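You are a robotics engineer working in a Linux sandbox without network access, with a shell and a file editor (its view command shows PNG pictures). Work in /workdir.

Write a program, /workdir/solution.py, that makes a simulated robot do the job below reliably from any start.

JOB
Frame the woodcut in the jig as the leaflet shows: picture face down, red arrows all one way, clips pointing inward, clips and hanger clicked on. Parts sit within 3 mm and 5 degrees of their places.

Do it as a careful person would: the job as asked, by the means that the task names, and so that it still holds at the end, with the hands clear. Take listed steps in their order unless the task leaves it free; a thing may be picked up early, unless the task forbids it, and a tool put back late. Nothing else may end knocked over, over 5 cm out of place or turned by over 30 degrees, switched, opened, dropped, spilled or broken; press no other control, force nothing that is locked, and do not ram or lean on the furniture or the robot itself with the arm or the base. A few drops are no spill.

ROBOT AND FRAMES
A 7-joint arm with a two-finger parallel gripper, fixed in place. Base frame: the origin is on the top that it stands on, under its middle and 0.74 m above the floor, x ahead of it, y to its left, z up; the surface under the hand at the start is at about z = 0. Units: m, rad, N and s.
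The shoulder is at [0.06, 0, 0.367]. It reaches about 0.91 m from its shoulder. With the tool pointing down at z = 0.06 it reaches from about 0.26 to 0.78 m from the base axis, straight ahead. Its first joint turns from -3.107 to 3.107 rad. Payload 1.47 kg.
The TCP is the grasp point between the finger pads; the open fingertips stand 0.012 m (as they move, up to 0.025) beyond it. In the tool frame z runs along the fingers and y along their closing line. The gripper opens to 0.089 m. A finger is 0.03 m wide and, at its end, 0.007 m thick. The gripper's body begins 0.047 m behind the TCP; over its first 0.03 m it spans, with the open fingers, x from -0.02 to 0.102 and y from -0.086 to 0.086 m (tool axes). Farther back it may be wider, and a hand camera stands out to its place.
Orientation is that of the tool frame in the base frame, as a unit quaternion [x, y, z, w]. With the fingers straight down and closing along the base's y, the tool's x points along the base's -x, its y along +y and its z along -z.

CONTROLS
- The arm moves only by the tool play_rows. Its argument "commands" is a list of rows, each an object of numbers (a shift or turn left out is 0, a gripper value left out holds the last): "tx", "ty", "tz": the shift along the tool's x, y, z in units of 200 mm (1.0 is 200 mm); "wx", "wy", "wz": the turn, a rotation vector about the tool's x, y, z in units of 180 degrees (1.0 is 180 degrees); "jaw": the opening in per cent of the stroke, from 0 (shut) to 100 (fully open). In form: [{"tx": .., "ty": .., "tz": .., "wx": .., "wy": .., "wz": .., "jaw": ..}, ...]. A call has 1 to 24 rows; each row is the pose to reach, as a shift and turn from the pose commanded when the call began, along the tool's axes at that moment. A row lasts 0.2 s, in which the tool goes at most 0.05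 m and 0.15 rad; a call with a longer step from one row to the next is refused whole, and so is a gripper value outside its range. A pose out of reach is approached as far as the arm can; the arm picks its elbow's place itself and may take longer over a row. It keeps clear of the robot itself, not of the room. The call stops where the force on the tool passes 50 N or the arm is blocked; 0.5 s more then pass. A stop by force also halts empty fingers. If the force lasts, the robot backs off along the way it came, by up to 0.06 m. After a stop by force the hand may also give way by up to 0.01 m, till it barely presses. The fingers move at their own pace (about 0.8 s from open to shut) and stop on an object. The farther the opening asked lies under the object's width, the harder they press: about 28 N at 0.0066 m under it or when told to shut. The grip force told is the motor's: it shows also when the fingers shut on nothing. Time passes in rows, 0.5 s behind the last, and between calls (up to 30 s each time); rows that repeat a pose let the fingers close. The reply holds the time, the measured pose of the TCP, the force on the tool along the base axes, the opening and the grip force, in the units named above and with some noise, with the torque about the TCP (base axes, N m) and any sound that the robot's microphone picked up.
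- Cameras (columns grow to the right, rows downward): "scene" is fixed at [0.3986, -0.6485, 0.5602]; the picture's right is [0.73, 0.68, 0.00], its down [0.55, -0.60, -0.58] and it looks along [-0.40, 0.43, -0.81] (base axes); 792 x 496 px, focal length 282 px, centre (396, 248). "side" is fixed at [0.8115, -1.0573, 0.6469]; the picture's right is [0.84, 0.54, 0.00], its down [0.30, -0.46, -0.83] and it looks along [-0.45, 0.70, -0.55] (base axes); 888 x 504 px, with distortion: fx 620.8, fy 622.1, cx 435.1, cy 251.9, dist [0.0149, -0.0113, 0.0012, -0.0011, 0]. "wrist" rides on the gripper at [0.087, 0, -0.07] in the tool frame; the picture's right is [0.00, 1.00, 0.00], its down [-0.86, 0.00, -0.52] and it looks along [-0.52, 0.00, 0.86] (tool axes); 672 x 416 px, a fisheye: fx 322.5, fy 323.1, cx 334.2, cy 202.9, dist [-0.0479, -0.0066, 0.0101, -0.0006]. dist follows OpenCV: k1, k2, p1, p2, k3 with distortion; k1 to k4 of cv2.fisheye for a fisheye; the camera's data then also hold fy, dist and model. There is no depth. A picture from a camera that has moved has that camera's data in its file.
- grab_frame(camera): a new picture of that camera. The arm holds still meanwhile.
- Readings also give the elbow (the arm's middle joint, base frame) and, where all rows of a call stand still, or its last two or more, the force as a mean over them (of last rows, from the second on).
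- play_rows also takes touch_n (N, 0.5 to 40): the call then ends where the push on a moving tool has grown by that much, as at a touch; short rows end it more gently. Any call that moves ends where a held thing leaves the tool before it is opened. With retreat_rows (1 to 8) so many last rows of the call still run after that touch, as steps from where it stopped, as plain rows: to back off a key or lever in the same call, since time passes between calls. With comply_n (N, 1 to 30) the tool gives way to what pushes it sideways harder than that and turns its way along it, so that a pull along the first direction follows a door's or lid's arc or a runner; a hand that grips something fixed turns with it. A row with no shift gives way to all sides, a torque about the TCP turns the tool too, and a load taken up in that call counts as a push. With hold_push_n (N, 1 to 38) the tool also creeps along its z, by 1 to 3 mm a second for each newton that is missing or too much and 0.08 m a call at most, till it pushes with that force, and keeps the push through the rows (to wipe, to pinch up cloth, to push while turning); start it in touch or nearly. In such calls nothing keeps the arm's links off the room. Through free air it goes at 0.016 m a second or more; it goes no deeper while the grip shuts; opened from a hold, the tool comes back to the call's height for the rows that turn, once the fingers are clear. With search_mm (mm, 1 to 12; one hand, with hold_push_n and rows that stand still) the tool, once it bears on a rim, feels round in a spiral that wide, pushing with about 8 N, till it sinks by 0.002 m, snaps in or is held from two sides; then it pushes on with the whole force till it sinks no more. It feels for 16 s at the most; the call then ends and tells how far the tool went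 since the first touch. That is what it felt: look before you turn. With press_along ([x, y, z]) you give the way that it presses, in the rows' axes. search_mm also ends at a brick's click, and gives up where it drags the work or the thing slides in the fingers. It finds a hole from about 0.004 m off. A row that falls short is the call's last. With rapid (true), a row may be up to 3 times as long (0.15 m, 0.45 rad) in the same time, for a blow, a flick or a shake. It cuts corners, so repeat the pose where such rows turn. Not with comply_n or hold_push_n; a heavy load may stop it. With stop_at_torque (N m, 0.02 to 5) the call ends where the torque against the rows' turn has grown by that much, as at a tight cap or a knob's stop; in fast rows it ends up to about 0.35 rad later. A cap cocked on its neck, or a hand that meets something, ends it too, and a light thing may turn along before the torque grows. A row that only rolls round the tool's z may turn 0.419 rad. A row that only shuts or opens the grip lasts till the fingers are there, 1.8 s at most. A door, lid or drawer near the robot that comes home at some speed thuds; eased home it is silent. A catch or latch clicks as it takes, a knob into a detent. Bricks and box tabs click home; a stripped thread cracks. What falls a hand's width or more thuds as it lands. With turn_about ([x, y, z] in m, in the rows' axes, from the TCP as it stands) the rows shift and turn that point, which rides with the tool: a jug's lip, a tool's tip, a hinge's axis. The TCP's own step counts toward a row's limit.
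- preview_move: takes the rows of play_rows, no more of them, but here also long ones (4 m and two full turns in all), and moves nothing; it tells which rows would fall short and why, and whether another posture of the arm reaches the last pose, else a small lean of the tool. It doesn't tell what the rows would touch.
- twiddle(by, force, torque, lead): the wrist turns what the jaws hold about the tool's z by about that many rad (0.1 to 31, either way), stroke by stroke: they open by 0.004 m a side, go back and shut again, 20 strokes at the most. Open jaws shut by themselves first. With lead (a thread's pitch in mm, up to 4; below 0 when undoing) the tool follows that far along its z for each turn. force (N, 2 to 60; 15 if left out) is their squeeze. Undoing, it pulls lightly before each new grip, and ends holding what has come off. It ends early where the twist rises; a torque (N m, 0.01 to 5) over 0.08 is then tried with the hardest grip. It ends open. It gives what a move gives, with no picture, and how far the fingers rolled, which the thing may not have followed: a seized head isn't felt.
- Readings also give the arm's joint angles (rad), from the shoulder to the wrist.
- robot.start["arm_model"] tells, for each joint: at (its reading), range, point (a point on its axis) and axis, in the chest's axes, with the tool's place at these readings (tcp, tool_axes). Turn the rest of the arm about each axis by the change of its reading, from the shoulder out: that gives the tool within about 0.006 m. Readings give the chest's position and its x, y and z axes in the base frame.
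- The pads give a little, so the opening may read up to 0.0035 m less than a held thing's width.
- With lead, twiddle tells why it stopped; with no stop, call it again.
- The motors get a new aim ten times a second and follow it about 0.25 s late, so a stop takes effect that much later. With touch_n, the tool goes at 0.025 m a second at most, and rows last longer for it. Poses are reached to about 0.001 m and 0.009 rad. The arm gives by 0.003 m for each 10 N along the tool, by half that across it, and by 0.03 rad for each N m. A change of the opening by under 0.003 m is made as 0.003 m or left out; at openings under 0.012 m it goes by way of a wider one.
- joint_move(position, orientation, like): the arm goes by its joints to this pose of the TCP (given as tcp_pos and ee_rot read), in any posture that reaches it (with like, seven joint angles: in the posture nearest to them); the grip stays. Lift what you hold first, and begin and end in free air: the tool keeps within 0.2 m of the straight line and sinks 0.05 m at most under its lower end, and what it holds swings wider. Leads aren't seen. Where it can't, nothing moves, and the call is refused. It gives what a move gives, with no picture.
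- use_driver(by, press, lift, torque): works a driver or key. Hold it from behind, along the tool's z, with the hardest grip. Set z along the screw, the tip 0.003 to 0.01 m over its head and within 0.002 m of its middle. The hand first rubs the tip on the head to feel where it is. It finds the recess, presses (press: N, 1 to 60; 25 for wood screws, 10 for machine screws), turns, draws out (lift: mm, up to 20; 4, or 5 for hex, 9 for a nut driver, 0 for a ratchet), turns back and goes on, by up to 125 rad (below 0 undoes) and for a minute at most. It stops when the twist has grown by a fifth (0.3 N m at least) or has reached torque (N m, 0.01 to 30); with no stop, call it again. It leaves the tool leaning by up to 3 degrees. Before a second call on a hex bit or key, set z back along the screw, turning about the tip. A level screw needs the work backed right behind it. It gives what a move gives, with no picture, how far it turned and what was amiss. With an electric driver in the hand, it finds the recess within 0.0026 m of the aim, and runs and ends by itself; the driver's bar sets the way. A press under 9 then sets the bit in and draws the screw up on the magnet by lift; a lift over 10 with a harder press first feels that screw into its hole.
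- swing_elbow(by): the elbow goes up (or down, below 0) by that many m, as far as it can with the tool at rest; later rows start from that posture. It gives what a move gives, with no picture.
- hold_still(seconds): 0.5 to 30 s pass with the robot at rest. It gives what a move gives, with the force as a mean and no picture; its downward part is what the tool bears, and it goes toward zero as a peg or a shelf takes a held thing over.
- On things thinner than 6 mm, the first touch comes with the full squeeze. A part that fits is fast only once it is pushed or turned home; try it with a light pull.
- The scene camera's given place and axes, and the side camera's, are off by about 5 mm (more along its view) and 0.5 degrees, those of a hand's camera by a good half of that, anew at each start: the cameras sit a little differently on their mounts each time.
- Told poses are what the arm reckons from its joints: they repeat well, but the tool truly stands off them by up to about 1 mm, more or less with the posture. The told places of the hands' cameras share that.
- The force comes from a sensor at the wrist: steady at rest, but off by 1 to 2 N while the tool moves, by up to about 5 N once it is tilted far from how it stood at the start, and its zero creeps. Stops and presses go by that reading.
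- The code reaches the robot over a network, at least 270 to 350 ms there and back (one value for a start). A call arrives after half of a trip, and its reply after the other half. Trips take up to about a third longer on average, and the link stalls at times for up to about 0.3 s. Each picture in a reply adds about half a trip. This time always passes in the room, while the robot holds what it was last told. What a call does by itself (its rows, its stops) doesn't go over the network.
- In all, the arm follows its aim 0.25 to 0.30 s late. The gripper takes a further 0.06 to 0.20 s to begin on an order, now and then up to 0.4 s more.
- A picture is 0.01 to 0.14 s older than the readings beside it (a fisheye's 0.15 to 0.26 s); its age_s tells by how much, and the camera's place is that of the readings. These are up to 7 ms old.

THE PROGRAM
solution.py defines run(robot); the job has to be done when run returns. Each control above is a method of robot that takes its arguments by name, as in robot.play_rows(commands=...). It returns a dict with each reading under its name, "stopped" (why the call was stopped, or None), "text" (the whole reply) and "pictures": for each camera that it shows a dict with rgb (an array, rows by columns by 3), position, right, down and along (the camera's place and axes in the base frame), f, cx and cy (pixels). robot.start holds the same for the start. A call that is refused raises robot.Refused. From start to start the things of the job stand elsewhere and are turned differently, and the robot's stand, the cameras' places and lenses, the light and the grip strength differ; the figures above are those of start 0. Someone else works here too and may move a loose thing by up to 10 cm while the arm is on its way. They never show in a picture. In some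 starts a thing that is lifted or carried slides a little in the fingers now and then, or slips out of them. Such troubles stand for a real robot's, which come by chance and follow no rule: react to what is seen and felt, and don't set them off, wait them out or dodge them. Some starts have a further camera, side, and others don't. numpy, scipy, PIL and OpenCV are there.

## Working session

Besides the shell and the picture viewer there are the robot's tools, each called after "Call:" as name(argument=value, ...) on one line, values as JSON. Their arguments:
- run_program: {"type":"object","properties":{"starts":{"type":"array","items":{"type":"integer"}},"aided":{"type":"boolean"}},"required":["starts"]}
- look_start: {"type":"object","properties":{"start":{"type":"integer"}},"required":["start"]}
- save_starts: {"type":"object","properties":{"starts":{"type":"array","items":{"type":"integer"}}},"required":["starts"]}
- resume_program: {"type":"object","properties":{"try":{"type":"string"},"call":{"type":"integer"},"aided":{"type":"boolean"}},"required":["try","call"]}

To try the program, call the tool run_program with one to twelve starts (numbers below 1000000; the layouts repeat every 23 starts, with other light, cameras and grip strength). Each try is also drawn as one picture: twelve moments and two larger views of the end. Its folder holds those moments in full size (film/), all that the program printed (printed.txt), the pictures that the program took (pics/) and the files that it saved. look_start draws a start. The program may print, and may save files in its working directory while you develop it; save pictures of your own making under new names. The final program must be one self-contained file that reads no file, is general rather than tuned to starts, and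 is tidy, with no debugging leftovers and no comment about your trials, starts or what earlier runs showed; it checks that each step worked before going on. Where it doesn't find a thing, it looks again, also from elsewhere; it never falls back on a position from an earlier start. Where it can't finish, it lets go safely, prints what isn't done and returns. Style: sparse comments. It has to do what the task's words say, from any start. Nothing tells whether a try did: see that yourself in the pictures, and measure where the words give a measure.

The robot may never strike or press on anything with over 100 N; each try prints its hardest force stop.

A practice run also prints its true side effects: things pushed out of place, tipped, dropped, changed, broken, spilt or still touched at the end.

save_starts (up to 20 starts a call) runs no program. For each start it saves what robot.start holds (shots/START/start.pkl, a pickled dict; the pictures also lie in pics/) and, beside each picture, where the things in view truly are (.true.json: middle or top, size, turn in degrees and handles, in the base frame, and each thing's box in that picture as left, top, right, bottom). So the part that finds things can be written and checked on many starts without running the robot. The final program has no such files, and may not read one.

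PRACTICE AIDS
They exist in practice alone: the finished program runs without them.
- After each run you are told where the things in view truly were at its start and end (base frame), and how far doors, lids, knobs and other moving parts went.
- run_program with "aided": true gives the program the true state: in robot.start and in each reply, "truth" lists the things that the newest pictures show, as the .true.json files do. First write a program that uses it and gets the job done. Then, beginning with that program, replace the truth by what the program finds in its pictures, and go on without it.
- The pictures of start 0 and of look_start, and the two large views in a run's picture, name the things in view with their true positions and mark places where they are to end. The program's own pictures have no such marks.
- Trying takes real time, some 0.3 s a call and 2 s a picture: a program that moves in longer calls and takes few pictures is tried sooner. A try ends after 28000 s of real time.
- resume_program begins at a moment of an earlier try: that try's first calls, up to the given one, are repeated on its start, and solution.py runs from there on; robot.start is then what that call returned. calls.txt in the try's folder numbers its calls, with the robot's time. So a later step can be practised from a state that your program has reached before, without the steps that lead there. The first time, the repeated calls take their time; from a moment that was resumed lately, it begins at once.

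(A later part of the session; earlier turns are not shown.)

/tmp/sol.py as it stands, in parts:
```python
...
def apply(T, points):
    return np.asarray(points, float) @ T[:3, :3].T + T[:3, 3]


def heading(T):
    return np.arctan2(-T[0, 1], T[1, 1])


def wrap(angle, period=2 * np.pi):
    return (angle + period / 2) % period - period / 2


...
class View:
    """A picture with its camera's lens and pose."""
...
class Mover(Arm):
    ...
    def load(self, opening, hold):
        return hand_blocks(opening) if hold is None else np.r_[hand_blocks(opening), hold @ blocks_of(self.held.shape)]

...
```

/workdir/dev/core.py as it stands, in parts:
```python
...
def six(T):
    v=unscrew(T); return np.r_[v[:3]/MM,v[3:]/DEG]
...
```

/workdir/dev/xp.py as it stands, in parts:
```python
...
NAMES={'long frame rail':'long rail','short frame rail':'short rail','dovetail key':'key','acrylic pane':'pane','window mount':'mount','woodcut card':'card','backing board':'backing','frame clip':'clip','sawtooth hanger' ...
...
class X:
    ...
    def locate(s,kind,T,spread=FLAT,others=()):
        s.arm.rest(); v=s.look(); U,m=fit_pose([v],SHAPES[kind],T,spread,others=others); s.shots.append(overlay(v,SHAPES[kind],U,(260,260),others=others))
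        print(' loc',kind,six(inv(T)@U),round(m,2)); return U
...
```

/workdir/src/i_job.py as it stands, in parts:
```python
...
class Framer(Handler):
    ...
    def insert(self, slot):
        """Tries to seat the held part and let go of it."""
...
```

```bash
cd /workdir; cat src/h_gripping.py
```

```text
# Gripping

class Grip:
    """A way to take a part: the hand's pose in the part's frame, the part's width there and the opening.

    A grip that fits will do for the part's next step; any other only serves to fetch it. A flush
    grip is taken with the fingertips down on whatever the part lies on."""

    def __init__(self, place, tilt, width, opening, fits=False, flush=False):
        self.T, self.width, self.opening, self.fits, self.flush = place @ tips(width, tilt), width, opening, fits, flush


def grips_of(thing):
    """All grips for a part, best first."""
    if thing.tilt > 40:
        return grips_when_tipped(thing)
    kind, grips = thing.kind, []
    if thing.face_up and thing.racked:
        grips += [Grip(shift(yaw=end) @ shift(74, 0, 1.25) @ hand(tilt) @ shift(-8, 0, 8) @ inv(hand(tilt)),
                       tilt, 58, 70, True) for tilt in (-35, -45, -28) for end in (0, 180)]
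    for tilt in (0, -15, -30, -45, 15, 25, -60):
        upright = tilt == 0
        if 'rail' in kind:
            aside = 30 if kind == 'long rail' else 12
            grips += [Grip(shift(x, 0, 12, turn), tilt, 22, opening, upright)
                      for x in (0, aside, -aside) for opening in (40, 31) for turn in (0, 180)]
        elif kind == 'key':
            grips += [Grip(shift(0, 0, z, turn) @ shift(x), tilt, width, width + play, upright)
                      for x in ((0, 7, -7) if upright else (0,)) for z in ((12,) if upright else (5, 11.5))
                      for turn, width in ((0, 9.5), (180, 9.5), (90, 16.5), (270, 16.5)) for play in (16, 8)]
        elif kind == 'clip':
            grips += [Grip(shift(0, 0, 3.5, 22.5 + 45 * k) @ shift(x), tilt, 12.1, opening, upright)
                      for x in ((0, 8, -8) if upright else (0,)) for k in (3, 4, 0, 7, 2, 5, 1, 6)
                      for opening in (26, 20)]
        elif kind == 'hanger':
            grips += [Grip(shift(x, 0, 3.5 if upright else 1.5, turn), tilt, 10.1, opening, upright and x == 0)
                      for x in (0, 14, -14) for opening in (26, 18) for turn in (0, 180)]
            grips += [Grip(shift(0, 0, 1.5, turn) @ shift(x), tilt, 44, 54)
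                      for x in ((0, 11, -11) if upright else (0,)) for turn in (90, 270)]
        elif thing.racked:
            grips += [Grip(shift(yaw=end) @ shift(x, 0, -2.5 if upright else -6, turn), tilt, 58, opening, not thing.face_up)
                      for x in ((62.5, 68) if upright else (65,)) for opening in (70, 65)
                      for turn in (0, 180) for end in (0, 180)]
    if kind in SHEETS:
        grips += [Grip(shift(yaw=end) @ shift(x, 0, 0, turn), 0, 58, 66, x > 50 and not thing.face_up, True)
                  for x in (59, 66, 40, 20, 0) for turn in (0, 180) for end in (0, 180)]
        grips += [Grip(shift(yaw=end) @ shift(60), tilt, 58, 66, False, True) for tilt in (-10, -25) for end in (0, 180)]
    if 'rail' in kind:
        grips += [Grip(shift(0, 0, 22.5, turn), -45, 4.9, 20) for turn in range(0, 360, 30)]
    if kind == 'backing':
        grips += [Grip(shift(0, 8.2, 3.5, turn), tilt, 35.8, 48) for tilt in (0, -30, -45, -60) for turn in (90, 270)]
    if kind == 'clip':
        grips += [Grip(shift(0, 0, z, turn) @ shift(x), 0, 12.5, 20) for z, x in ((3.5, 12), (3.5, -12), (8.8, 0))
                  for turn in range(0, 360, 15)]
    for grip in grips:
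        grip.fits = grip.fits and thing.tilt <= 3
    return sorted(grips, key=lambda grip: not grip.fits)


def grips_when_tipped(thing):
    """First the grips in which leaning the hand far over stands the part up, then any others."""
    shape, up, (X, Y, Z) = thing.shape, thing.T[2, :3], np.eye(3)
    clamps = {'key': [(X, 16.5), (Y, 9.5), (Z, 17)], 'hanger': [(X, 44), (Y, 10.1), (Z, 9.5)],
              'clip': [(Z, 11)] + [(np.r_[d, 0], 12.5) for d in ([Y[:2]] if up[2] < -0.7 else disc(0, 0, 1, 24)[:12])]}
    clamps = sorted(clamps.get(thing.kind, [(Y, 22), (Z, 22)]), key=lambda clamp: abs(clamp[0] @ up))
    body = shape.corners[:48] if thing.kind == 'clip' else shape.corners
    righting, others = [], []
    for y, width in [(sign * axis, width) for axis, width in clamps[:3] for sign in (1, -1) if abs(axis @ up) < 0.6]:
        x = np.cross(y, up) / norm(np.cross(y, up))
        F = pose(*((body.min(0) + body.max(0)) / 2 if shape.small else [25 * MM, 0, 11 * MM]))
        F[:3, :3] = np.c_[x, y, np.cross(x, y)]
        low, high = (extreme(apply(inv(F), body), 0) / MM for extreme in (np.min, np.max))
        if thing.kind == 'key' and abs(x[2]) > 0.7:
            righting.append(Grip(F @ shift(high[0] - 27, 0, low[2] + 0.8), 12, width, width + 10))
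        elif shape.small and (x[2] < -0.7 or up[2] < -0.7 and x[0] < 0.7):
            inset = 3.5 if thing.kind == 'clip' and up[2] > -0.7 else 0
            righting.append(Grip(F @ shift(high[0] - 15 - inset, 0, low[2] + 1.5), 0, width, width + 10))
        others += [(abs(tilt), Grip(F @ shift(aside, 0, z), tilt, width, width + play))
                   for tilt in (0, -25, -45) for z in ((low[2] + 2, high[2] - 4) if shape.small else (2,))
                   for aside in ((0,) if tilt and shape.small else (0, 9, -9)) for play in (12, 6)]
    return righting + [grip for _, grip in sorted(others, key=lambda item: item[0])]


def approaches(T):
    """Ways down to a pose: from straight above, or along the fingers where something overhangs."""
    yield [lifted(T, z) for z in (50, 30, 12, 0)]
    if T[2, 2] > -0.95:
        yield [lifted(T @ shift(z=-back), 8) for back in (75, 50, 25, 0)] + [T]


def pivot_path(tilt):
    """The hand's way while a hanging card's lower end drags on the table and the card tips onto its face."""
    def clear(lean, slope):
        while 148 * np.sin(slope * DEG) + 70 * np.cos(lean * DEG) - 118 * np.sin(lean * DEG) < 28:
            lean -= 1
        return lean

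    lean, path = next(t for t in range(85, 0, -1) if clear(t, 180 - t + tilt) == t), []
    for u, slope in zip(np.linspace(0, 1, 25), np.linspace(180 - lean + tilt, 5, 25)):
        lean = clear(min(lean, 85 * (1 - u) ** 0.7), slope)
        path.append(shift(-148 * np.cos(slope * DEG) - 30 * u ** 0.7, 0, 148 * np.sin(slope * DEG))
                    @ hand(lean) @ shift(7, 0, 8 - fingertip(58)))


class Handler(Looker):
    """Picks parts up, turns them over and sets them down."""

    def __init__(self, robot):
        super().__init__(robot)
        self.grip, self.failed_grips, self.lost = None, [], []

    def way_to(self, thing, T, opening):
        """A free way for the hand to a pose at a part, with the posture to begin it in."""
        for way in approaches(T):
            if self.hand_room([lifted(U, 2.5) for U in way], opening, but=thing).min() > 2:
                q, _ = self.posture(way)
                if q is not None:
                    return way, q
        return None

    def choose_grip(self, thing, slot):
        """The best grip that can be had where the part lies, or None."""
        makeshift = None
        for grip in grips_of(thing):
            if makeshift and not grip.fits:
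                break
            T = thing.T @ grip.T
            failures = sum(norm((T - U)[:3] * [0.02, 0.02, 0.02, 1]) < 5 * MM for U in self.failed_grips)
            if failures < 2 and self.way_to(thing, T, grip.opening):
                grip.fits = grip.fits and (thing.face_up or self.can_fit(thing, slot, inv(grip.T)))
                if grip.fits:
                    return grip
                makeshift = makeshift or grip
        return makeshift

    def can_fit(self, thing, slot, hold):
        T = self.seat(thing, slot, hold)
        way = [lifted(T, z) for z in (50, 30, 0)]
        return self.hand_room(way[:2], 70, but=thing).min() > 2 and self.posture(way)[0] is not None

    def seat(self, thing, slot, hold):
        """Where the hand lets go of a part. A sheet goes in far end first, the fingers staying above the rails."""
        if thing.kind not in SHEETS:
            return slot @ inv(hold)
        x, _, z = apply(inv(hold), grid([-15, 15], [0], [fingertip(58)]) * MM).T / MM
        end, rise = np.sign(x.sum()), 23.5 - (slot - self.jig)[2, 3] / MM - z
        angle = np.arcsin(rise / (end * x + 74)).max() / DEG
        return slot @ shift(-74.4 * end) @ pitch(-end * angle) @ shift(74 * end) @ inv(hold)

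    def look_at(self, thing, way):
        """A close picture of a part, with the hand turned as at the end of a way."""
        T = way[-1].copy()
        T[:3, 3] = thing.T[:3, 3] - T[:3, :3] @ [0.01, 0, 0.068 + 0.5 * thing.shape.radius]
        q = self.posture([T])[0] if self.hand_room([T], self.opening) > 12 else None
        if q is None or not self.try_travel(T, q):
            self.try_travel(way[0], self.posture(way)[0])
        return self.look()

    def forget(self, thing):
        self.things.remove(thing)
        self.lost.append(thing)

    def sight(self, thing, view):
        """Updates a loose part from a close picture."""
        poses, reach, turn = [thing.T], 10, 15 if thing.shape.small else 5
        if thing.kind in SHEETS and thing.T[2, 3] < 15 * MM:
            poses, reach = [lifted(thing.T, z - thing.T[2, 3] / MM) for z in (RACK, 0)], 20
        T, match = max((locate(view, thing.shape, T, reach, turn) for T in poses), key=lambda fit: fit[1])
        if match > 0.3:
            thing.T = T
            self.read_face(thing, view)
        if match <= 0.3 or not thing.way_known:
            self.forget(thing)
            raise Trouble(f'the {thing.kind} is not seen as it was')

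    def take(self, thing, slot):
        """Looks at a part, grips it and lifts it."""
        seen_as = None
        for _ in range(4):
            self.grip = grip = self.choose_grip(thing, slot)
            if grip is None:
                self.shove(thing)
                raise Trouble(f'the {thing.kind} could not be gripped where it lay')
            way, q = self.way_to(thing, thing.T @ grip.T, grip.opening)
            if thing.fresh or seen_as is not None and norm(unscrew(inv(seen_as) @ way[-1])[3:]) < 20 * DEG:
                break
            self.jaws(grip.opening + 8)
            self.sight(thing, self.look_at(thing, way))
            seen_as = way[-1]
        thing.fresh, grip.fits = False, grip.fits and thing.way_known
        self.failed_grips.append(way[-1])
        self.jaws(grip.opening)
        self.travel(way[0], q)
        self.go(way[1:2])
        growth = fingertip(grip.width) - fingertip(grip.opening)
        if self.follow(way[2:] + [lifted(way[-1], -(2.5 + growth) * grip.flush)], 4, touch_n=4):
            self.move(lifted(self.tcp, growth - 0.3))
        if self.height_over(way[-1]) < 2.5:
            self.jaws(0)
        if abs(self.opening - grip.width) > 2.5:
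            self.jaws(grip.opening)
            self.forget(thing)
            self.go(way[-2::-1])
            raise Trouble(f'the grip on the {thing.kind} failed')
        self.failed_grips.pop()
        self.held, self.hold = thing, inv(lifted(way[-1], self.height_over(way[-1]))) @ thing.T
        self.go(way[-2::-1] if len(way) > 4 else way[-2:-1], 10)

    def touch(self, thing, place, depth=5, turns=8):
        """Brings the shut fingertips down on a place; returns how many mm too high they met something."""
        places = [turned(place, 360 * k / turns) for k in range(turns)]
        places.sort(key=lambda T: abs(wrap(heading(T) - heading(self.aim))))
        for T in (place @ tips(0, tilt) for tilt in (0, -20, -45) for place in places):
            found = self.way_to(thing, T, 0)
            if found:
                break
        else:
            raise Trouble(f'the {thing.kind} is out of reach')
        way, q = found
        self.jaws(0)
        self.travel(way[0], q)
        self.follow(way[1:-1], 5, touch_n=5) or self.move(lifted(T, -depth), 2, touch_n=3)
        return self.height_over(T)

    def slide(self, thing, way):
        """Takes a part along with the fingertips; it has to be looked for afterwards."""
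        thing.T = pose(*way) @ thing.T
        self.forget(thing)
        self.move(pose(*way) @ self.aim, 3, touch_n=12)
        self.move(lifted(self.aim, 30))

    def drag(self, thing, point, way):
        """Presses lightly on a point of a part and pulls it along."""
        self.touch(thing, pose(*point, heading(thing.T)), point[2] / MM)
        self.move(lifted(self.aim, -0.8))
        self.slide(thing, way)

    def nudge(self, thing, line, way):
        """Pushes a part from behind, on a line that leads into it along y; tells whether there was room."""
        points = apply(inv(line) @ thing.T, thing.shape.points) / MM
        for wide, deep, turn in ((15, 8, 0), (8, 15, 90)):
            met = points[np.abs(points[:, 0]) < wide]
            back = met[:, 1].min()
            top = met[met[:, 1] < back + 3, 2].max()
            with suppress(Trouble):
                self.touch(thing, line @ shift(0, back - deep - 2, top - 1.5, turn), top, 2)
                self.move(lifted(self.tcp, 0.8))
                self.slide(thing, way + line[:2, 1] * 4 * MM)
                return True
        return False

    def shove(self, thing):
        """Pushes a part to where there is more room round it and the arm reaches it better."""
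        def merit(way):
            room = distances(np.array([pose(*way * u) @ thing.blocks for u in np.linspace(0, 1, 8)]), fixed, 40)
            reach = norm(thing.middle[:2] + way - self.chain.points[0, :2])
            return room[-1] + 3 * (room.min() - room[0]) - 300 * max(0.15, abs(reach - 0.45)) - 100 * norm(way)

        heights = apply(thing.T, thing.shape.corners)[:, 2]
        fixed = np.array([B for B in self.obstacles(thing) if apply(B, CUBE)[:, 2].max() > heights.min() + 3 * MM])
        x, y = thing.T[:2, np.abs(thing.T[2, :2]).argmin()]
        lines = [pose(*thing.middle[:2], 0, np.arctan2(y, x) + k * np.pi / 2) for k in range(4)]
        pushes = [(line, turned(line, a)[:2, 1] * r * MM) for line in lines for a in (0, 35, -35) for r in (15, 30, 50)]
        pushes.sort(key=lambda push: 3 * self.random.normal() - merit(push[1]))
        if not any(self.nudge(thing, *push) for push in pushes):
            self.drag(thing, [*thing.middle[:2], heights.max()], pushes[0][1])

    def height_over(self, T):
        return (self.tcp - T)[2, 3] / MM

    def let_go(self, opening):
        self.held.T = self.tcp @ self.hold
        self.held = self.hold = None
        self.jaws(opening)

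    def free_spots(self, footprint, near):
        """Places on the bare table, well within reach, where a box has room round it; best first."""
        spots = np.array([shift(x, y, 0, yaw) for x, y, yaw in
                          grid(np.arange(-600, 650, 40), np.arange(-600, 650, 40), np.arange(0, 360, 30))
                          if 320 < norm([x - 60, y]) < 620])
        spots = spots[self.on_table(apply(footprint, CUBE) @ spots[:, :3, :3].swapaxes(1, 2) + spots[:, None, :3, 3]).all(1)]
        room = distances((spots @ footprint)[:, None], self.obstacles()[1:], 45)
        effort = norm((spots - near)[:, :2, 3], axis=1) + 0.1 * norm((spots - near)[:, :2, 1], axis=1) - 0.012 * room
        return spots[np.argsort(effort)][room[np.argsort(effort)] > 8]

    def as_upright_as_can_be(self):
        """How to set a tipped part down, relative to a spot on the table."""
        leans = [hand(), hand(-30), hand(-62)] + [hand() @ roll(a) for a in (55, -55) if 'rail' in self.held.kind]
        rise = np.array([(T @ self.hold)[2, 2] for T in leans])
        T = leans[np.argmax((np.abs(rise) if self.held.kind == 'key' else rise) - 0.05 * np.arange(len(leans)))]
        T, shape = T @ self.hold, self.held.shape
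        return pose(*-apply(T, shape.middle)[:2], -apply(T, shape.corners)[:, 2].min()) @ T

    def set_aside(self, slot):
        """Puts the held part down, if possible where a better grip can be had."""
        thing, grip, now = self.held, self.grip, self.aim @ self.hold
        tipped = thing.tilt > 40
        rest = self.as_upright_as_can_be() if tipped else np.eye(4)
        corners = apply(rest, thing.shape.corners) / MM
        spots = list(self.free_spots(block(*np.c_[corners.min(0), corners.max(0)].ravel()), now @ inv(rest))[:300] @ rest)
        if thing.face_up:  # it can be turned over only from a rack, or from across the frame
            spots[:0] = [self.jig @ shift(x, y, 22, yaw) for x, y, yaw in grid([38, -38], [18, -18], [90, -90])]
        if thing.face_up and self.rack is not None:
            racked = [self.rack @ shift(0, y, 0, yaw) for y in (0, -90, 90) for yaw in (0, 180)]
            spots[:0] = [T for T in racked if all(apart(T, other.T) > 0.06 for other in self.things if other is not thing)]
        choice = None
        for thing.T in spots:
            T = thing.T @ inv(self.hold)
            found = self.way_to(thing, pose(z=max(0, -bottom(T @ hand_blocks(grip.opening)))) @ T, grip.opening)
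            good = found and (tipped or getattr(self.choose_grip(thing, slot), 'fits', False))
            if good or found and choice is None:
                choice = thing.T, found[0]
            if good:
                break
        if choice is None:
            raise Trouble(f'there is no room for the {thing.kind}')
        T, way = choice
        self.carry(way[-2:] if len(way) == 4 else way)
        self.follow(way[-2:] + [lifted(way[-1], -6)], 3, touch_n=3)
        self.move(lifted(self.aim, max(0, fingertip(grip.opening) - fingertip(grip.width)) + 0.3))
        self.let_go(grip.opening)
        thing.T = T
        if tipped:
            self.forget(thing)
        self.go([self.aim @ shift(z=-25), way[0] @ shift(z=-25)] if tipped else way[-2::-1])

    def turn_over(self):
        """Lets the card's free end catch on the table, and lays the card down on its other side."""
        card, path = self.held, pivot_path(-np.arccos(-self.grip.T[2, 2]) / DEG)
        for site in self.free_spots(block(-195, 15, -45, 45, 0, 30), self.aim):
            way = [lifted(site @ path[0], 15), *site @ path[::4]]
            if self.hand_room(way[:6], 58).min() > 15 and self.posture(way)[1] < 1:
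                break
        else:
            raise Trouble('there is no room to turn the card over')
        self.carry(way)
        self.go(site @ path)
        self.move(lifted(self.aim, -10), 2, touch_n=3)
        self.let_go(68)
        card.T, card.face_up, card.way_known = site @ shift(-104, 0, 0, 180), False, False
        self.move(lifted(self.aim, 50))
```

```bash
cd /workdir; cat src/i_job.py
```

```text
# The job

ALLOWED = np.array([2.8, 4.8])  # mm and degrees


def offset(thing, slot):
    """How far a part is from a place: in mm across, in mm up and in degrees."""
    turn = wrap(heading(thing.T) - heading(slot), np.pi if thing.kind in ('key', 'pane', 'mount') else 2 * np.pi)
    return apart(thing.T, slot) / MM, (thing.T - slot)[2, 3] / MM, max(abs(turn) / DEG, 180 * thing.face_up)


class Framer(Handler):
    """Puts the parts into the jig, one after the other."""

    def check_hold(self):
        """Measures how the part sits in the fingers, where it may have slid; returns the picture."""
        def fit(start):
            def place(x):
                return screw([x[0], x[1], x[2], 0, x[3], 0]) @ start

            x, _ = fit_edges([(view, shape, lambda x: inv(self.mount) @ place(x), ())],
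                             (2 * MM, 0.5 * MM, MM, 1 * DEG), (3, 2, 2, 1.5))
            return agreement([view], shape, [view.tcp @ place(x) @ pose(*shape.middle)], 0)[0], place(x * [1, 0, 1, 1])

        view, shape = self.look(), self.held.shape
        self.check_held()
        score, hold = fit(self.hold)
        if not shape.small:
            pads = shift(z=fingertip(self.opening) - 5)
            slides = grid(np.arange(-8, 9) * MM, [0], np.arange(-1, 9) * MM, [0], np.arange(-30, 31) * DEG, [0])
            holds = all_moved(pads, slides) @ inv(pads) @ self.hold
            other = fit(holds[agreement([view], shape, view.tcp @ holds @ pose(*shape.middle), 1).argmax()])
            hold = other[1] if other[0] > 1.15 * score else hold
        self.hold = hold
        return view

    def feel_in(self, T, slack):
        """Feels round for the way in if the part has met a rim; tells whether it is in."""
        if self.height_over(T) > slack:
            self.follow([self.aim] * 3, hold_push_n=10, search_mm=3)
        return self.height_over(T) < slack or 'snap' in self.heard

    def insert_rail(self, slot):
        def at(y, z):
            return slot @ shift(0, y, z) @ inv(self.hold)

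        # A short rail comes down just outside the mitres and then closes them.
        outside = -3 if self.held.kind == 'short rail' else 0
        self.move(at(outside, (inv(slot) @ self.aim @ self.hold)[2, 3] / MM))
        self.follow([at(outside, 11), at(-0.4, 11), at(-0.4, -3)], 3, touch_n=14)
        if self.height_over(at(0, 0)) > 3:
            return False
        self.let_go(30)
        return True

    def insert_key(self, slot):
        T = slot @ inv(self.hold)
        self.move(lifted(T, self.height_over(T)))
        self.move(T, 2, touch_n=3)
        if not self.feel_in(T, 8):
            return False
        self.let_go(self.opening + 8)
        return True

    def insert_sheet(self, slot):
        """Lowers the far end inside the frame and slides it up to the rail."""
        T = self.seat(self.held, slot, self.hold)
        outward = slot[:3, 0] * np.sign(apply(inv(slot), T[:3, 3])[0]) * MM
        short = pose(*3 * outward) @ T
        self.move(lifted(short, self.height_over(T)))
        self.move(short, 2, touch_n=3)
        if self.height_over(T) > 2.5:
            return False
        self.move(pose(*-6.5 * outward) @ lifted(self.aim, 0.3), 0.8, touch_n=4)
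        self.let_go(66)
        return True

    def insert_snap(self, slot):
        T = slot @ inv(self.hold)
        self.move(lifted(T, self.height_over(T)))
        self.move(lifted(T, 13))
        self.move(lifted(T, -2), 2, touch_n=3)
        if not self.feel_in(T, 4.5):
            return False
        self.push(24)
        self.let_go(self.opening + (9 if self.held.kind == 'clip' else 5))
        return True

    def push(self, force):
        """Pushes down with that force, and eases off."""
        self.move(lifted(self.aim, max(0, self.height_over(self.aim))))
        self.move(lifted(self.aim, -4 - 0.35 * force), 1, touch_n=force)
        self.move(lifted(self.aim, max(0, self.height_over(self.aim))))

    def insert(self, slot):
        """Tries to seat the held part and let go of it."""
        kind = self.held.kind
        method = (self.insert_sheet if kind in SHEETS else self.insert_rail if 'rail' in kind
                  else self.insert_key if kind == 'key' else self.insert_snap)
        for aside in ((0, 0), (0, 0.8), (0, -0.8), (1, 1.6), (-1, -1.6), (-1, 0), (1, 0)):
            T = self.seat(self.held, slot, self.hold)
            way = [lifted(T, z) for z in range(22 if kind in PINS else 12, 60, 3)]
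            way = [way[np.argmax(self.hand_room(way, self.opening, self.hold) > 5)], T]
            if apart(self.aim, way[0]) > 10 * MM:
                self.carry(way)
            else:
                self.move(lifted(self.aim, -self.height_over(way[0])))
            view, aim = self.check_hold(), slot
            if (self.aim @ self.hold)[2, 2] < np.cos(25 * DEG) or not self.can_fit(self.held, slot, self.hold):
                break
            if kind in PINS:
                pins, match = locate(view, PINS[kind], slot, 2.5, 0, [(self.held.shape, view.tcp @ self.hold)])
                aim = pose(*(pins - slot)[:3, 3]) @ slot if match > 0.3 and apart(pins, slot) < 3 * MM else slot
            if method(aim @ shift(*aside)):
                self.move(lifted(self.aim, 35))
                return True
        self.move(lifted(self.aim, 10))
        return False

    def overview(self):
        self.jaws(STROKE)
        poses = [self.jig @ shift(20 * np.cos(yaw * DEG), 0, 130, yaw) @ hand() for yaw in (0, 180)]
        self.travel(min(poses, key=lambda T: self.posture([T])[1]))
        return self.look()

    def seen_off(self, thing, view=None):
        """How far a part is seen from where it should be, in mm and degrees; by default from close by."""
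        if view is None:
            self.jaws(40)
            view = self.look_at(thing, [self.aim])
        others = [(JIG, self.jig)] + [(other.shape, other.T) for other in self.things if other.fitted and other is not thing]
        T, match = locate(view, thing.shape, thing.T, 5, 8 if thing.shape.small else 2, others)
        return np.array(offset(Thing(thing.kind, T), thing.T)[::2] if match > 0.2 else [np.inf, np.inf])

    def check_rails(self):
        """Until the keys lock them, rails can be knocked out of place."""
        view = self.overview()
        for rail in [thing for thing in self.things if thing.fitted]:
            if any(self.seen_off(rail, view) > ALLOWED):
                self.forget(rail)

    def square(self, key):
        """Pinches the top of a key that has been jostled round in its pocket."""
        found = [self.way_to(key, key.T @ shift(0, 0, 13.5, turn) @ tips(9.5), 20) for turn in (0, 180)]
        for way, q in filter(None, found):
            self.jaws(20)
            self.travel(way[0], q)
            if not self.follow(way[1:], 4, touch_n=4):
                self.jaws(0)
                self.jaws(20)
            return self.move(way[0])

    def check_frame(self):
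        """Looks the finished frame over; returns the parts that aren't seen in their places."""
        doubtful = []
        for thing in sorted((thing for thing in self.things if thing.shape.small), key=lambda thing: thing.step):
            off = self.seen_off(thing)
            if thing.kind == 'key' and 3.3 < off[1] < 15:
                self.square(thing)
                off = self.seen_off(thing)
            doubtful += [thing.kind] * any(off > ALLOWED)
        self.overview()
        return doubtful

    def press_home(self, thing, slot):
        """Presses a part that lies at its place home; tells whether it is down."""
        top = thing.shape.prisms[0][2] if thing.kind in SHEETS else thing.shape.corners[:, 2].max()
        points = [[0, 0, top]]
        if thing.kind in SHEETS:
            end = np.sign(apply(inv(slot), self.aim[:3, 3])[0])
            points = [[45 * MM * k, 14 * MM * k, top] for k in (end, -end)]
        for point in apply(slot, points):
            height = self.touch(thing, pose(*point, heading(slot)))
            if thing.kind not in SHEETS:
                before = self.tcp
                self.push(20 if thing.kind == 'key' else 33)
                height += self.height_over(before)
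            self.move(lifted(self.aim, 35))
            if not -2 < height < 1.6:
                return False
        return True

    def finish(self, thing, step):
        """Completes and checks a step whose part has been let go at its place."""
        thing.T = slot = self.slot(step)
        try:
            done = 'rail' in thing.kind or 'snap' in self.heard or self.press_home(thing, slot) or 'snap' in self.heard
            if done and thing.shape.small and 'snap' not in self.heard:
                done = all(self.seen_off(thing) < ALLOWED)
        except (Trouble, self.robot.Refused):
            done = False
        if not done:
            self.forget(thing)
            raise Trouble(f'the {thing.kind} does not sit right')
        thing.step, self.lost = step, [other for other in self.lost if other.kind in self.missing()]

    def lost_part(self, kind, slot):
        """Like finds, but a sheet that isn't seen round the frame may have fallen right into it."""
        foci = [thing.T for thing in self.lost[::-1] if thing.kind == kind][:3]
        finds = self.finds(kind, foci)
        yield next(finds, (0, None))
        if kind in SHEETS and foci and apart(foci[0], slot) < 0.05:
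            sheet = Thing(kind, slot)
            if self.press_home(sheet, slot):
                yield 1, sheet
            self.jaws(STROKE)
        yield from finds

    def fit(self, step, attempt):
        """One try at a step."""
        kind, slot, self.heard = STEPS[step][0], self.slot(step), ''
        while kind in self.missing():
            self.jaws(STROKE)
            self.search(kind, self.lost_part(kind, slot))
        loose = [thing for thing in self.things if thing.kind == kind and not thing.fitted]
        for thing, other in ((thing, other) for thing in loose for other in self.open_steps() if STEPS[other][0] == kind):
            across, up, turn = offset(thing, self.slot(other))
            if across < 2 and turn < 4.5 and thing.tilt < 3 and up < (13 if kind == 'key' else 3.5):
                return self.finish(thing, other)
        thing = min(loose, key=lambda thing: (apart(thing.T, self.jig) > 0.12, thing.tilt < 3,
                                              not getattr(self.choose_grip(thing, slot), 'fits', False)))
        across, _, turn = offset(thing, slot)
        if kind in SHEETS and across < 20 and turn < 12 and attempt % 4:
            return self.ease_in(thing, slot)
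        self.take(thing, slot)
        if self.grip.fits and thing.face_up:
            self.turn_over()
        elif not self.grip.fits:
            self.set_aside(slot)
        else:
            self.finish(thing, step) if self.insert(slot) else self.set_aside(slot)
            if all('rail' in other.kind for other in self.things if other.fitted):
                self.check_rails()

    def ease_in(self, sheet, slot):
        """Moves a sheet that hangs on the rails by its higher end, till it drops in."""
        slot = slot @ shift(yaw=180 * (abs(wrap(heading(sheet.T) - heading(slot))) > 2))
        point = max(grid([-50, 50], [-15.5, 15.5], [3]) * MM, key=lambda point: apply(sheet.T, point)[2])
        way = (apply(slot, point) - apply(sheet.T, point))[:2]
        lines = [pose(*apply(sheet.T, point)[:2], 0, heading(sheet.T) + k * np.pi / 2) for k in range(4)]
        lines.sort(key=lambda line: -line[:2, 1] @ way)
        if not any(self.nudge(sheet, line, way) for line in lines[:2]):
            self.drag(sheet, apply(sheet.T, point), way * (1 + 3 * MM / norm(way)))

    def recover(self, trouble, slot):
        """Leaves the hand empty and clear of the work."""
        if self.held is not None and not isinstance(trouble, Slipped):
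            try:
                return self.set_aside(slot)
            except Slipped:
                pass
            except (Trouble, self.robot.Refused):
                with suppress(Slipped):
                    self.move(lifted(self.aim, -self.aim[2, 3] / MM), 5, touch_n=3)
        if self.held is not None:
            thing = self.held
            self.let_go(self.opening + 8 * (self.opening > 2))
            self.forget(thing)
        rise = max(0, 100 - self.aim[2, 3] / MM)
        way = max(([lifted(self.aim @ shift(z=-back), z) for z in (0, rise / 2, rise)] for back in (0, 40, 80)),
                  key=lambda way: min(1, self.hand_room(way[1:], self.opening).min()))
        self.follow(way)

    def work(self):
        self.find_and_calibrate()
        self.survey()
        for kind in self.missing():
            with suppress(Trouble):
                self.search(kind, self.finds(kind, []))
        self.assemble()

    def assemble(self):
        attempts, began = [0] * len(STEPS), {}
        while self.open_steps():
            step = self.open_steps()[0]
            attempts[step] += 1
            if attempts[step] > 24 or self.state['t'] > began.setdefault(step, self.state['t']) + 2000:
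                raise Trouble(f'the {STEPS[step][0]} could not be fitted')
            try:
                self.fit(step, attempts[step])
            except (Trouble, self.robot.Refused) as trouble:
                print(f'{trouble}; trying again')
                self.recover(trouble, self.slot(step))


def run(robot):
    framer = Framer(robot)
    try:
        framer.work()
        doubtful = framer.check_frame()
        print(f'All parts are fitted, but not seen in place: {", ".join(doubtful)}.' if doubtful else 'The woodcut is framed.')
    except (Trouble, robot.Refused) as trouble:
        print(f'Stopped: {trouble}. Not fitted:', ', '.join(STEPS[step][0] for step in framer.open_steps()) or 'nothing')
```

```bash
cd /workdir; ls runs | tail -12; ls runs/030_start60 | head -100 | tr '\n' ' '; cat dev/sm.py; grep -n -i "clip" runs/030_start60/log.txt | cut -c1-260 | head -40
```

```text
029_start60
029_start61
029_start63
029_start65
029_start66
029_start67
030_start54
030_start56
030_start59
030_start60
030_start61
030_start63
calls.txt ck109.pkl ck131.pkl ck153.pkl ck183.pkl ck213.pkl ck244.pkl ck261.pkl ck294.pkl ck325.pkl ck355.pkl ck370.pkl ck388.pkl ck422.pkl ck452.pkl ck475.pkl ck512.pkl ck533.pkl ck558.pkl ck65.pkl ck87.pkl end.pkl film film.png fits0.png fits1.png hold101.pkl hold123.pkl hold145.pkl hold167.pkl hold197.pkl hold228.pkl hold278.pkl hold308.pkl hold338.pkl hold407.pkl hold437.pkl hold467.pkl hold492.pkl hold525.pkl hold549.pkl hold574.pkl hold79.pkl log.txt not608.pkl pics printed.txt sight113.pkl sight135.pkl sight157.pkl sight187.pkl sight219.pkl sight250.pkl sight268.pkl sight298.pkl sight329.pkl sight359.pkl sight374.pkl sight392.pkl sight396.pkl sight426.pkl sight456.pkl sight482.pkl sight516.pkl sight539.pkl sight564.pkl sight70.pkl sight91.pkl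 solution.py # one line for each step that wasn't plain
import sys,re,glob
for d in sorted(glob.glob('/workdir/runs/'+sys.argv[1]+'*')):
    print('==',d.split('/')[-1]); line=''; odd=False
    def flush():
        if odd: print(line[:int(sys.argv[2]) if len(sys.argv)>2 else 900])
    for l in open(d+'/log.txt'):
        m=re.match(r'\[(\d+) (\d+)s\] +(.*)',l)
        if not m: continue
        n,t=m[1],m[3].strip(); w=t.split(); a=''
        tr=re.search(r'true\[(.*?)\] tilt(\d+)/(\d+)',t); bad=''
        if tr:
            e=[float(x) for x in tr[1].split(',')]; t0,t1=int(tr[2]),int(tr[3])
            if max(map(abs,e[:3]))>(2 if w[0]!='inplace' else 2.5) or min(abs(t0-t1),abs(180-t0-t1))>4 or t1<30 and abs(e[3])>4: bad='!'+tr[0].replace(' ','')[4:]
        elif 'true-' in t and w[0] in('sight','EXAMINE','EXAMINE*'): bad='!none'
        if w[0]=='STEP': flush(); line=f'{n} S{" ".join(w[1:-1])}:'; odd=False
        elif w[0]=='again': line+=f' |{n}'
        elif w[0]=='DROPPED': a='drop'+w[2]
        elif w[0]=='TROUBLE': a='' if 'practice' in t else 'SLIP' if 'slipped' in t else 'T('+t[8:60].replace('the ','')+')'
        elif w[0].startswith('EXAMINE'):
            x=re.search(r' (\d\.\d+)(?: \[(.*?)\] tilt (\d+))?',t); p=[round(float(v)) for v in x[2].split(',')] if x[2] else ''
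            a=f'e{"*"*(w[0][-1]=="*")}{x[1]}'+(f'@{p[0]},{p[1]},{p[2]}t{x[3]}' if p and (float(x[1])>.1) and (w[0][-1]=='*' or w[1] not in('key','clip','hanger')) else '')+(bad if float(x[1])>.1 else '')
        elif w[0]=='set': line+=' aside'
        elif w[0]=='DRAG': a='DRAG'+w[1][0]
        elif w[0]=='wall' and not -3<float(w[1])<.6: a=t
        elif w[0]=='STOP' and 'it sank' not in t: a='STOP('+t[25:85]+')'
        elif w[0]=='heard' and w[1]!='snap': a=t
        elif w[0]=='inplace' and ('False' in t or bad): a=t.replace(' ','')
        elif w[0] in('hold','sight') and bad: a=w[0]+bad
        elif w[0]=='hold':
            x=[float(v) for v in re.search(r'\[(.*?)\]',t)[1].split(',')]
            if max(map(abs,x))>2.2: a='slid'+str(x).replace(' ','')
        elif w[0]=='height' and abs(float(w[2]))>2.5 and w[1]!='press_home': a='h'+w[2]
        elif w[0]=='noted' and "missing []" not in t or w[0]=='cal' and w[1]=='False': a=t
        elif w[0] in('PRINT','DONE','Traceback','stopped'): a=f'{t}@{n},{m[2]}s'
        if a: line+=' '+a; odd=True
    flush()
    tail=open(d+'/log.txt').read().strip().split('\n')[-1]
    if not tail.startswith('['): print(tail)
110:[452 880s] STEP 12 clip 1
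111:[456 885s]   sight clip [0.69] moved [-0.8, 0.1, 0.0, -1.2]  true[0.8, 1.3, 0.5, -0.6] tilt0/0
112:[462 896s]   took clip tilt 0 w 12.1 11.9 fits True short -0.4 part tilt 0
113:[467 912s]   hold clip [0.5, 0.2, -0.0] o 11.9 true[0.9, 0.0, 0.4, -0.2] tilt0/0
117:[475 926s] STEP 13 clip 1
118:[482 935s]   sight clip [0.37] moved [0.1, -0.1, 0.0, 5.3]  true[-11.3, -2.8, 0.5, -155.8] tilt0/0
119:[488 945s]   took clip tilt 0 w 12.1 12.8 fits True short 0.2 part tilt 0
120:[492 955s]   hold clip [0.4, -0.3, -0.2] o 12.8 true[-12.8, -2.3, 0.3, -155.0] tilt0/0
125:[512 989s]   inplace clip True 0.4 [1.3, -0.7, -3.4] true[-11.2, -3.6, 0.5, -154.0] tilt0/0
126:[512 989s] STEP 14 clip 1
127:[516 997s]   sight clip [0.75] moved [0.1, 0.1, 0.0, 0.3]  true[1.2, 0.6, 0.5, -1.5] tilt0/0
128:[522 1008s]   took clip tilt 0 w 12.1 11.9 fits True short -0.2 part tilt 0
129:[525 1014s]   hold clip [0.3, 0.7, 0.3] o 11.9 true[1.0, -0.9, 0.1, -1.1] tilt0/0
133:[533 1027s] STEP 15 clip 1
134:[539 1034s]   sight clip [0.76] moved [-0.3, -1.6, 0.0, 2.2]  true[0.6, -0.8, 0.5, -1.1] tilt0/0
135:[545 1045s]   took clip tilt 0 w 12.1 11.9 fits True short 0.3 part tilt 0
136:[549 1057s]   hold clip [-0.7, 0.8, -0.0] o 11.9 true[1.0, 0.6, 1.3, 0.8] tilt1/0
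152:[604 1144s]   inplace clip True 0.71 [1.2, -0.8, 0.1] true[1.5, -0.6, 0.5, -0.0] tilt0/0
153:[608 1148s]   inplace clip False 0.41 [-0.0, 0.1, -11.1] true[-12.6, -2.2, 0.5, -154.0] tilt0/0
154:[612 1153s]   inplace clip True 0.75 [0.6, -0.6, -0.3] true[0.6, -1.4, 0.5, -0.0] tilt0/0
155:[616 1158s]   inplace clip True 0.68 [0.8, 0.8, 1.6] true[0.5, 1.4, 0.5, -0.0] tilt0/0
157:[624 1168s] DONE ['clip']
```

```bash
cd /workdir; sed -n 1,8p runs/030_start60/log.txt | cut -c1-900; sed -n 117,126p runs/030_start60/log.txt; cat dev/e1.py; cat dev/core.py | head -40; ls dev
```

```text
[18 29s] cal True [0.1, -0.9, 1.5, -0.0, 0.3, -0.0] datum 0.1
[65 158s] noted 14 views 17 missing []
[65 158s] STEP 0 long rail 1
[70 169s]   sight long rail [0.5] moved [0.3, 0.2, 0.0, -0.1]  true[-0.6, 0.9, 0.5, 0.2] tilt0/0
[76 179s]   took long rail tilt 0 w 22 22.0 fits True short 0.4 part tilt 0
[79 183s]   hold long rail [0.0, 0.1, -0.0] o 22.0 true[-0.8, 1.1, -0.2, 0.0] tilt0/0
[81 188s]    height insert_rail 2.3
[87 196s]   inplace long rail True 0.43 [0.6, 0.3, -0.4] true[-0.1, 1.2, 0.5, -0.0] tilt0/0
[475 926s] STEP 13 clip 1
[482 935s]   sight clip [0.37] moved [0.1, -0.1, 0.0, 5.3]  true[-11.3, -2.8, 0.5, -155.8] tilt0/0
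[488 945s]   took clip tilt 0 w 12.1 12.8 fits True short 0.2 part tilt 0
[492 955s]   hold clip [0.4, -0.3, -0.2] o 12.8 true[-12.8, -2.3, 0.3, -155.0] tilt0/0
[492 955s]   pins 0.3 [0.8, -0.6]
[495 960s]    height feel_in 1.7
[504 977s]    height touch -0.1
[507 984s]    height press_home -0.1
[512 989s]   inplace clip True 0.4 [1.3, -0.7, -3.4] true[-11.2, -3.6, 0.5, -154.0] tilt0/0
[512 989s] STEP 14 clip 1
# offline examine on saved pictures
import sys,glob,time; sys.path.insert(0,'/workdir/dev')
from core import *
from xp import NAMES
def load(f):
    d=pickle.load(open(f,'rb')); a=Framer.__new__(Framer); a.jig=d['jig']; a.furniture=d['furniture']; a.slats=d.get('slats',d['furniture'][10:]); a.held=a.hold=None; a.random=np.random.default_rng(0); a.things=[]; a.white=d.get('white',np.array([0,.025]))
    for k,T,fi in d['things']: t=Thing(k,T); t.step=None if fi is False else fi; a.things.append(t)
    V=[]
    for w in d['views']: v=View.__new__(View); v.__dict__.update(w); v.rgb=v.rgb.astype(np.float32); V.append(v)
    a.views_round=lambda *x:V
    return a,d,V
if __name__=='__main__':
    L=[]
    for f in [f for p in sys.argv[1:] for f in sorted(glob.glob('/workdir/runs/'+p))]:
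        a,d,V=load(f); t=time.time(); c,th=a.examine(d['kind'],d['focus'],d.get('close')); sh=SHAPES[d['kind']]
        if th is None: print(f[14:-4],'none',end='; '); continue
        T=th.T; m=apply(T,sh.middle)
        tr=sorted((round(norm(np.array(x['centre'])-m)/MM,1),x['tilt']) for x in d['truth'] or [] if NAMES.get(x['name'])==d['kind'])[:1]
        print(f.split('exam')[1][:-4],d['kind'],round(c,2),f'{time.time()-t:.0f}s t{th.tilt:.0f}',*[f'({x},t{y})' for x,y in tr],end='; ')
        im=overlay(V[0],sh,T,(200,200)); cv2.putText(im,f[14:-4].replace('_start','/').replace('exam','')+f' {c:.2f}',(2,12),0,.4,(255,255,0)); L.append(im)
    save('a.png',tile(L,7))
import glob,os
for _f in sorted(glob.glob('/workdir/src/[a-z]_*.py')): exec(compile(open(_f).read(),_f,'exec'))
import pickle
np.set_printoptions(precision=2,suppress=True,linewidth=170)
def save(n,a): cv2.imwrite(n if '/' in n else '/workdir/v/'+n,np.ascontiguousarray(np.clip(a,0,255).astype(np.uint8)[...,::-1]) if a.ndim==3 else a)
def overlay(view, shape, T, size=(600,400), pad=14,others=()):
    _,uv,_=model_edges(view,shape,inv(view.T)@T,[(s,inv(view.T)@U) for s,U in others])
    h, w = view.rgb.shape[:2]
    lo = np.clip(uv.min(0) - pad, 0, [w - 20, h - 20]).astype(int); hi = np.clip(uv.max(0) + pad, 20, [w, h]).astype(int)
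    scale = min(size[0] / (hi[0] - lo[0]), size[1] / (hi[1] - lo[1]))
    a = cv2.resize(view.rgb[lo[1]:hi[1], lo[0]:hi[0]], None, fx=scale, fy=scale, interpolation=cv2.INTER_CUBIC).clip(0, 255).astype(np.uint8)
    for p in (uv - lo + 0.5) * scale - 0.5: cv2.circle(a, tuple(np.round(p * 16).astype(int).tolist()), 16, (0, 255, 0), -1, cv2.LINE_AA, 4)
    o = np.zeros((size[1], size[0], 3), np.uint8); a = a[:size[1], :size[0]]; o[:a.shape[0], :a.shape[1]] = a
    return o
def tile(L,n):
    L=list(L)
    while len(L)%n: L.append(L[0]*0)
    return np.vstack([np.hstack(L[k:k+n]) for k in range(0,len(L),n)])
def six(T):
    v=unscrew(T); return np.r_[v[:3]/MM,v[3:]/DEG]
def tcp_of(s):
    T=pose(*s['tcp_pos']); T[:3,:3]=Rotation.from_quat(s['ee_rot']).as_matrix(); return T
__pycache__
build.py
c1.py
c2.py
ck_backing.pkl
ck_card.pkl
ck_clips.pkl
ck_flipped.pkl
ck_keys.pkl
ck_mount.pkl
ck_pane.pkl
ck_r1.pkl
ck_r2.pkl
ck_r4.pkl
core.py
d1.py
d2.py
d3.py
d4.py
dbg.py
det1.pkl
det10.pkl
det13.pkl
det17.pkl
det18.pkl
det3.pkl
det5.pkl
det8.pkl
e1.py
e2.py
e3.py
e4.py
e5.py
ed.py
exp_common.py
f1.py
f2.py
f3.py
g1.py
geo.py
hang.py
jigs.pkl
m1.py
m2.py
m3.py
m4.py
m5.py
m6.py
m7.py
m8.py
m9.py
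pics.py
sheet.py
show.sh
sides.py
sm.py
t1.py
t2.py
vis.py
x003.npy
x004.npy
xp.py
```

View /workdir/runs/030_start60/fits0.png

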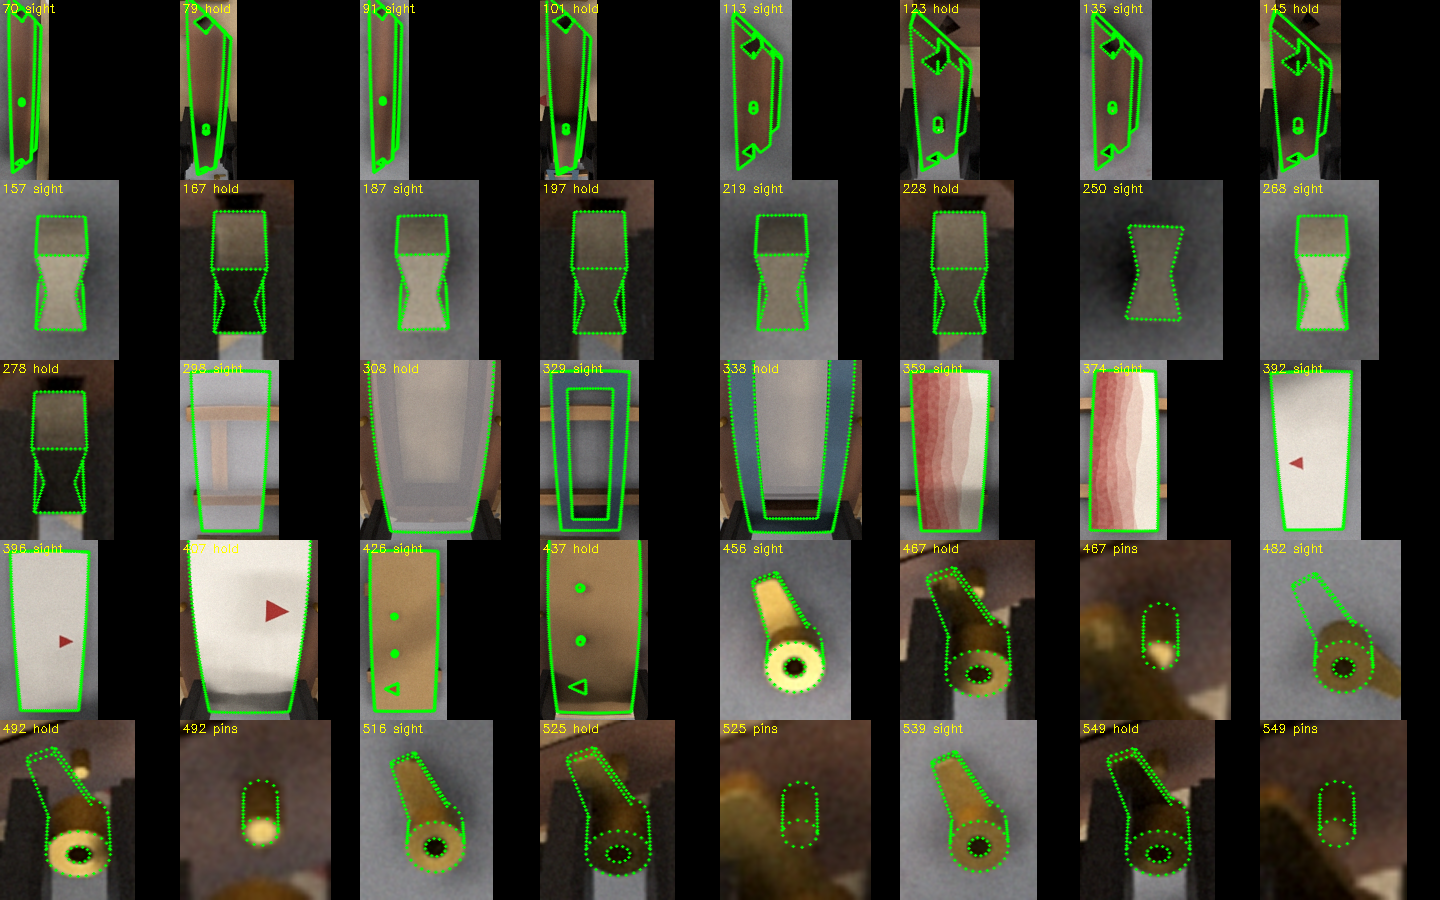

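```bash
cd /workdir/dev; nproc; free -g | head -2; cat > g2.py <<'E'
# all-headings sight on saved close pictures
import sys,glob,time; sys.path.insert(0,'/workdir/dev')
from core import *
from xp import NAMES
from multiprocessing import Pool
def one(f):
    d=pickle.load(open(f,'rb')); kind=d['kind']; sh=SHAPES[kind]
    if not sh.small: return None
    v=View.__new__(View); v.__dict__.update(d['view']); v.rgb=v.rgb.astype(np.float32)
    t=time.time(); A,a=locate(v,sh,d['T'],10,15); B,b=locate(v,sh,d['T'],10,180 if kind=='clip' else 90); t=time.time()-t
    def err(T):
        m=apply(T,sh.middle); L=[(norm(t['centre']-m),t) for t in d['truth'] or [] if NAMES.get(t['name'])==kind]
        if not L: return (np.nan,np.nan)
        e,t=min(L,key=lambda l:l[0]); return e/MM,wrap(t['yaw']+90*(kind=='clip')-heading(T)/DEG,180 if kind in TWO_FACED else 360)
    return f,kind,a,b,err(A),err(B),norm(six(inv(A)@B)[[0,1]]),six(inv(A)@B)[5],t
if __name__=='__main__':
    F=[f for p in sys.argv[1:] for f in sorted(glob.glob('/workdir/runs/'+p))]
    R=[r for r in Pool(4).map(one,F) if r]; pickle.dump(R,open('/tmp/g2.pkl','wb'))
    for k in('key','clip','hanger'):
        S=[r for r in R if r[1]==k]; ok=[r for r in S if r[5][0]<3 and abs(r[5][1])<5 or k=='hanger']
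        print(k,len(S),len(ok),np.percentile([r[3] for r in ok],[0,2,10,50]),np.mean([r[-1] for r in S]))
        for r in S:
            if r not in ok or r[6]>1 or abs(r[7])>3 or r[3]<.5: print('  ',r[0][14:-4],np.round(r[2:4],2),np.round(r[4],1),np.round(r[5],1),round(r[7]))
E
OMP_NUM_THREADS=1 python g2.py '028*/sight*' '029*/sight*' '030*/sight*' '027*/sight*'
```

```text
2
               total        used        free      shared  buff/cache   available
Mem:               3           0           3           0           0           3
key 66 63 [0.33 0.36 0.43 0.56] 0.3072144334966486
   028_start47/sight357 [0.39 0.39] [ 0.7 -0.8] [ 0.7 -0.8] 0
   028_start47/sight389 [0.03 0.03] [80.4  2.6] [ 87.7 -40.8] 43
   028_start51/sight223 [0.49 0.49] [ 0.5 -0.3] [ 0.5 -0.3] 0
   028_start51/sight286 [0.48 0.48] [1.3 0.1] [1.3 0.1] 0
   028_start53/sight187 [0.43 0.43] [ 0.8 -0.2] [ 0.8 -0.2] 0
   028_start53/sight218 [0.47 0.49] [1.  0.2] [1.  0.2] 0
   028_start55/sight287 [0.36 0.36] [ 1.9 -0.2] [ 1.9 -0.2] 0
   028_start55/sight366 [0.47 0.47] [2.7 3.8] [2.7 3.8] 0
   028_start58/sight178 [0.45 0.45] [0.7 0.2] [0.7 0.2] 0
   028_start58/sight208 [0.45 0.45] [ 0.9 -0.7] [ 0.9 -0.7] 0
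   028_start64/sight259 [0.41 0.41] [ 0.6 -0.6] [ 0.6 -0.6] 0
   028_start64/sight293 [0.43 0.43] [ 0.6 -0.2] [ 0.6 -0.2] 0
   029_start48/sight250 [0.42 0.38] [ 0.8 -0.5] [ 1.3 -0.8] 0
   029_start52/sight186 [0.44 0.23] [0.5 0.1] [ 8.2 68. ] -68
   029_start57/sight181 [0.46 0.46] [1.6 0.7] [1.6 0.7] 0
   029_start57/sight276 [0. 0.] [50.  24.7] [49.5 72.2] -47
   030_start56/sight166 [0.44 0.47] [1.2 0. ] [0.7 4.6] -5
   030_start56/sight196 [0.47 0.33] [ 1.2 -0.1] [ 1.4 -0.2] 0
   030_start60/sight219 [0.4 0.4] [ 1.4 -0.4] [ 1.4 -0.4] 0
   030_start63/sight153 [0.45 0.45] [ 0.8 -0.4] [ 0.8 -0.4] 0
   030_start63/sight264 [0.48 0.48] [ 0.6 -1.7] [ 0.6 -1.7] 0
clip 63 63 [0.6  0.64 0.67 0.75] 0.7201689576345777
   030_start60/sight482 [0.37 0.74] [  11.6 -155.8] [ 0.8 -1.3] -154
hanger 19 19 [0.44 0.45 0.48 0.54] 0.6134481430053711
   029_start52/sight557 [0.47 0.47] [nan nan] [nan nan] 0
   030_start59/sight704 [0.44 0.44] [nan nan] [nan nan] 0
   030_start61/sight750 [0.48 0.48] [nan nan] [nan nan] 0
```

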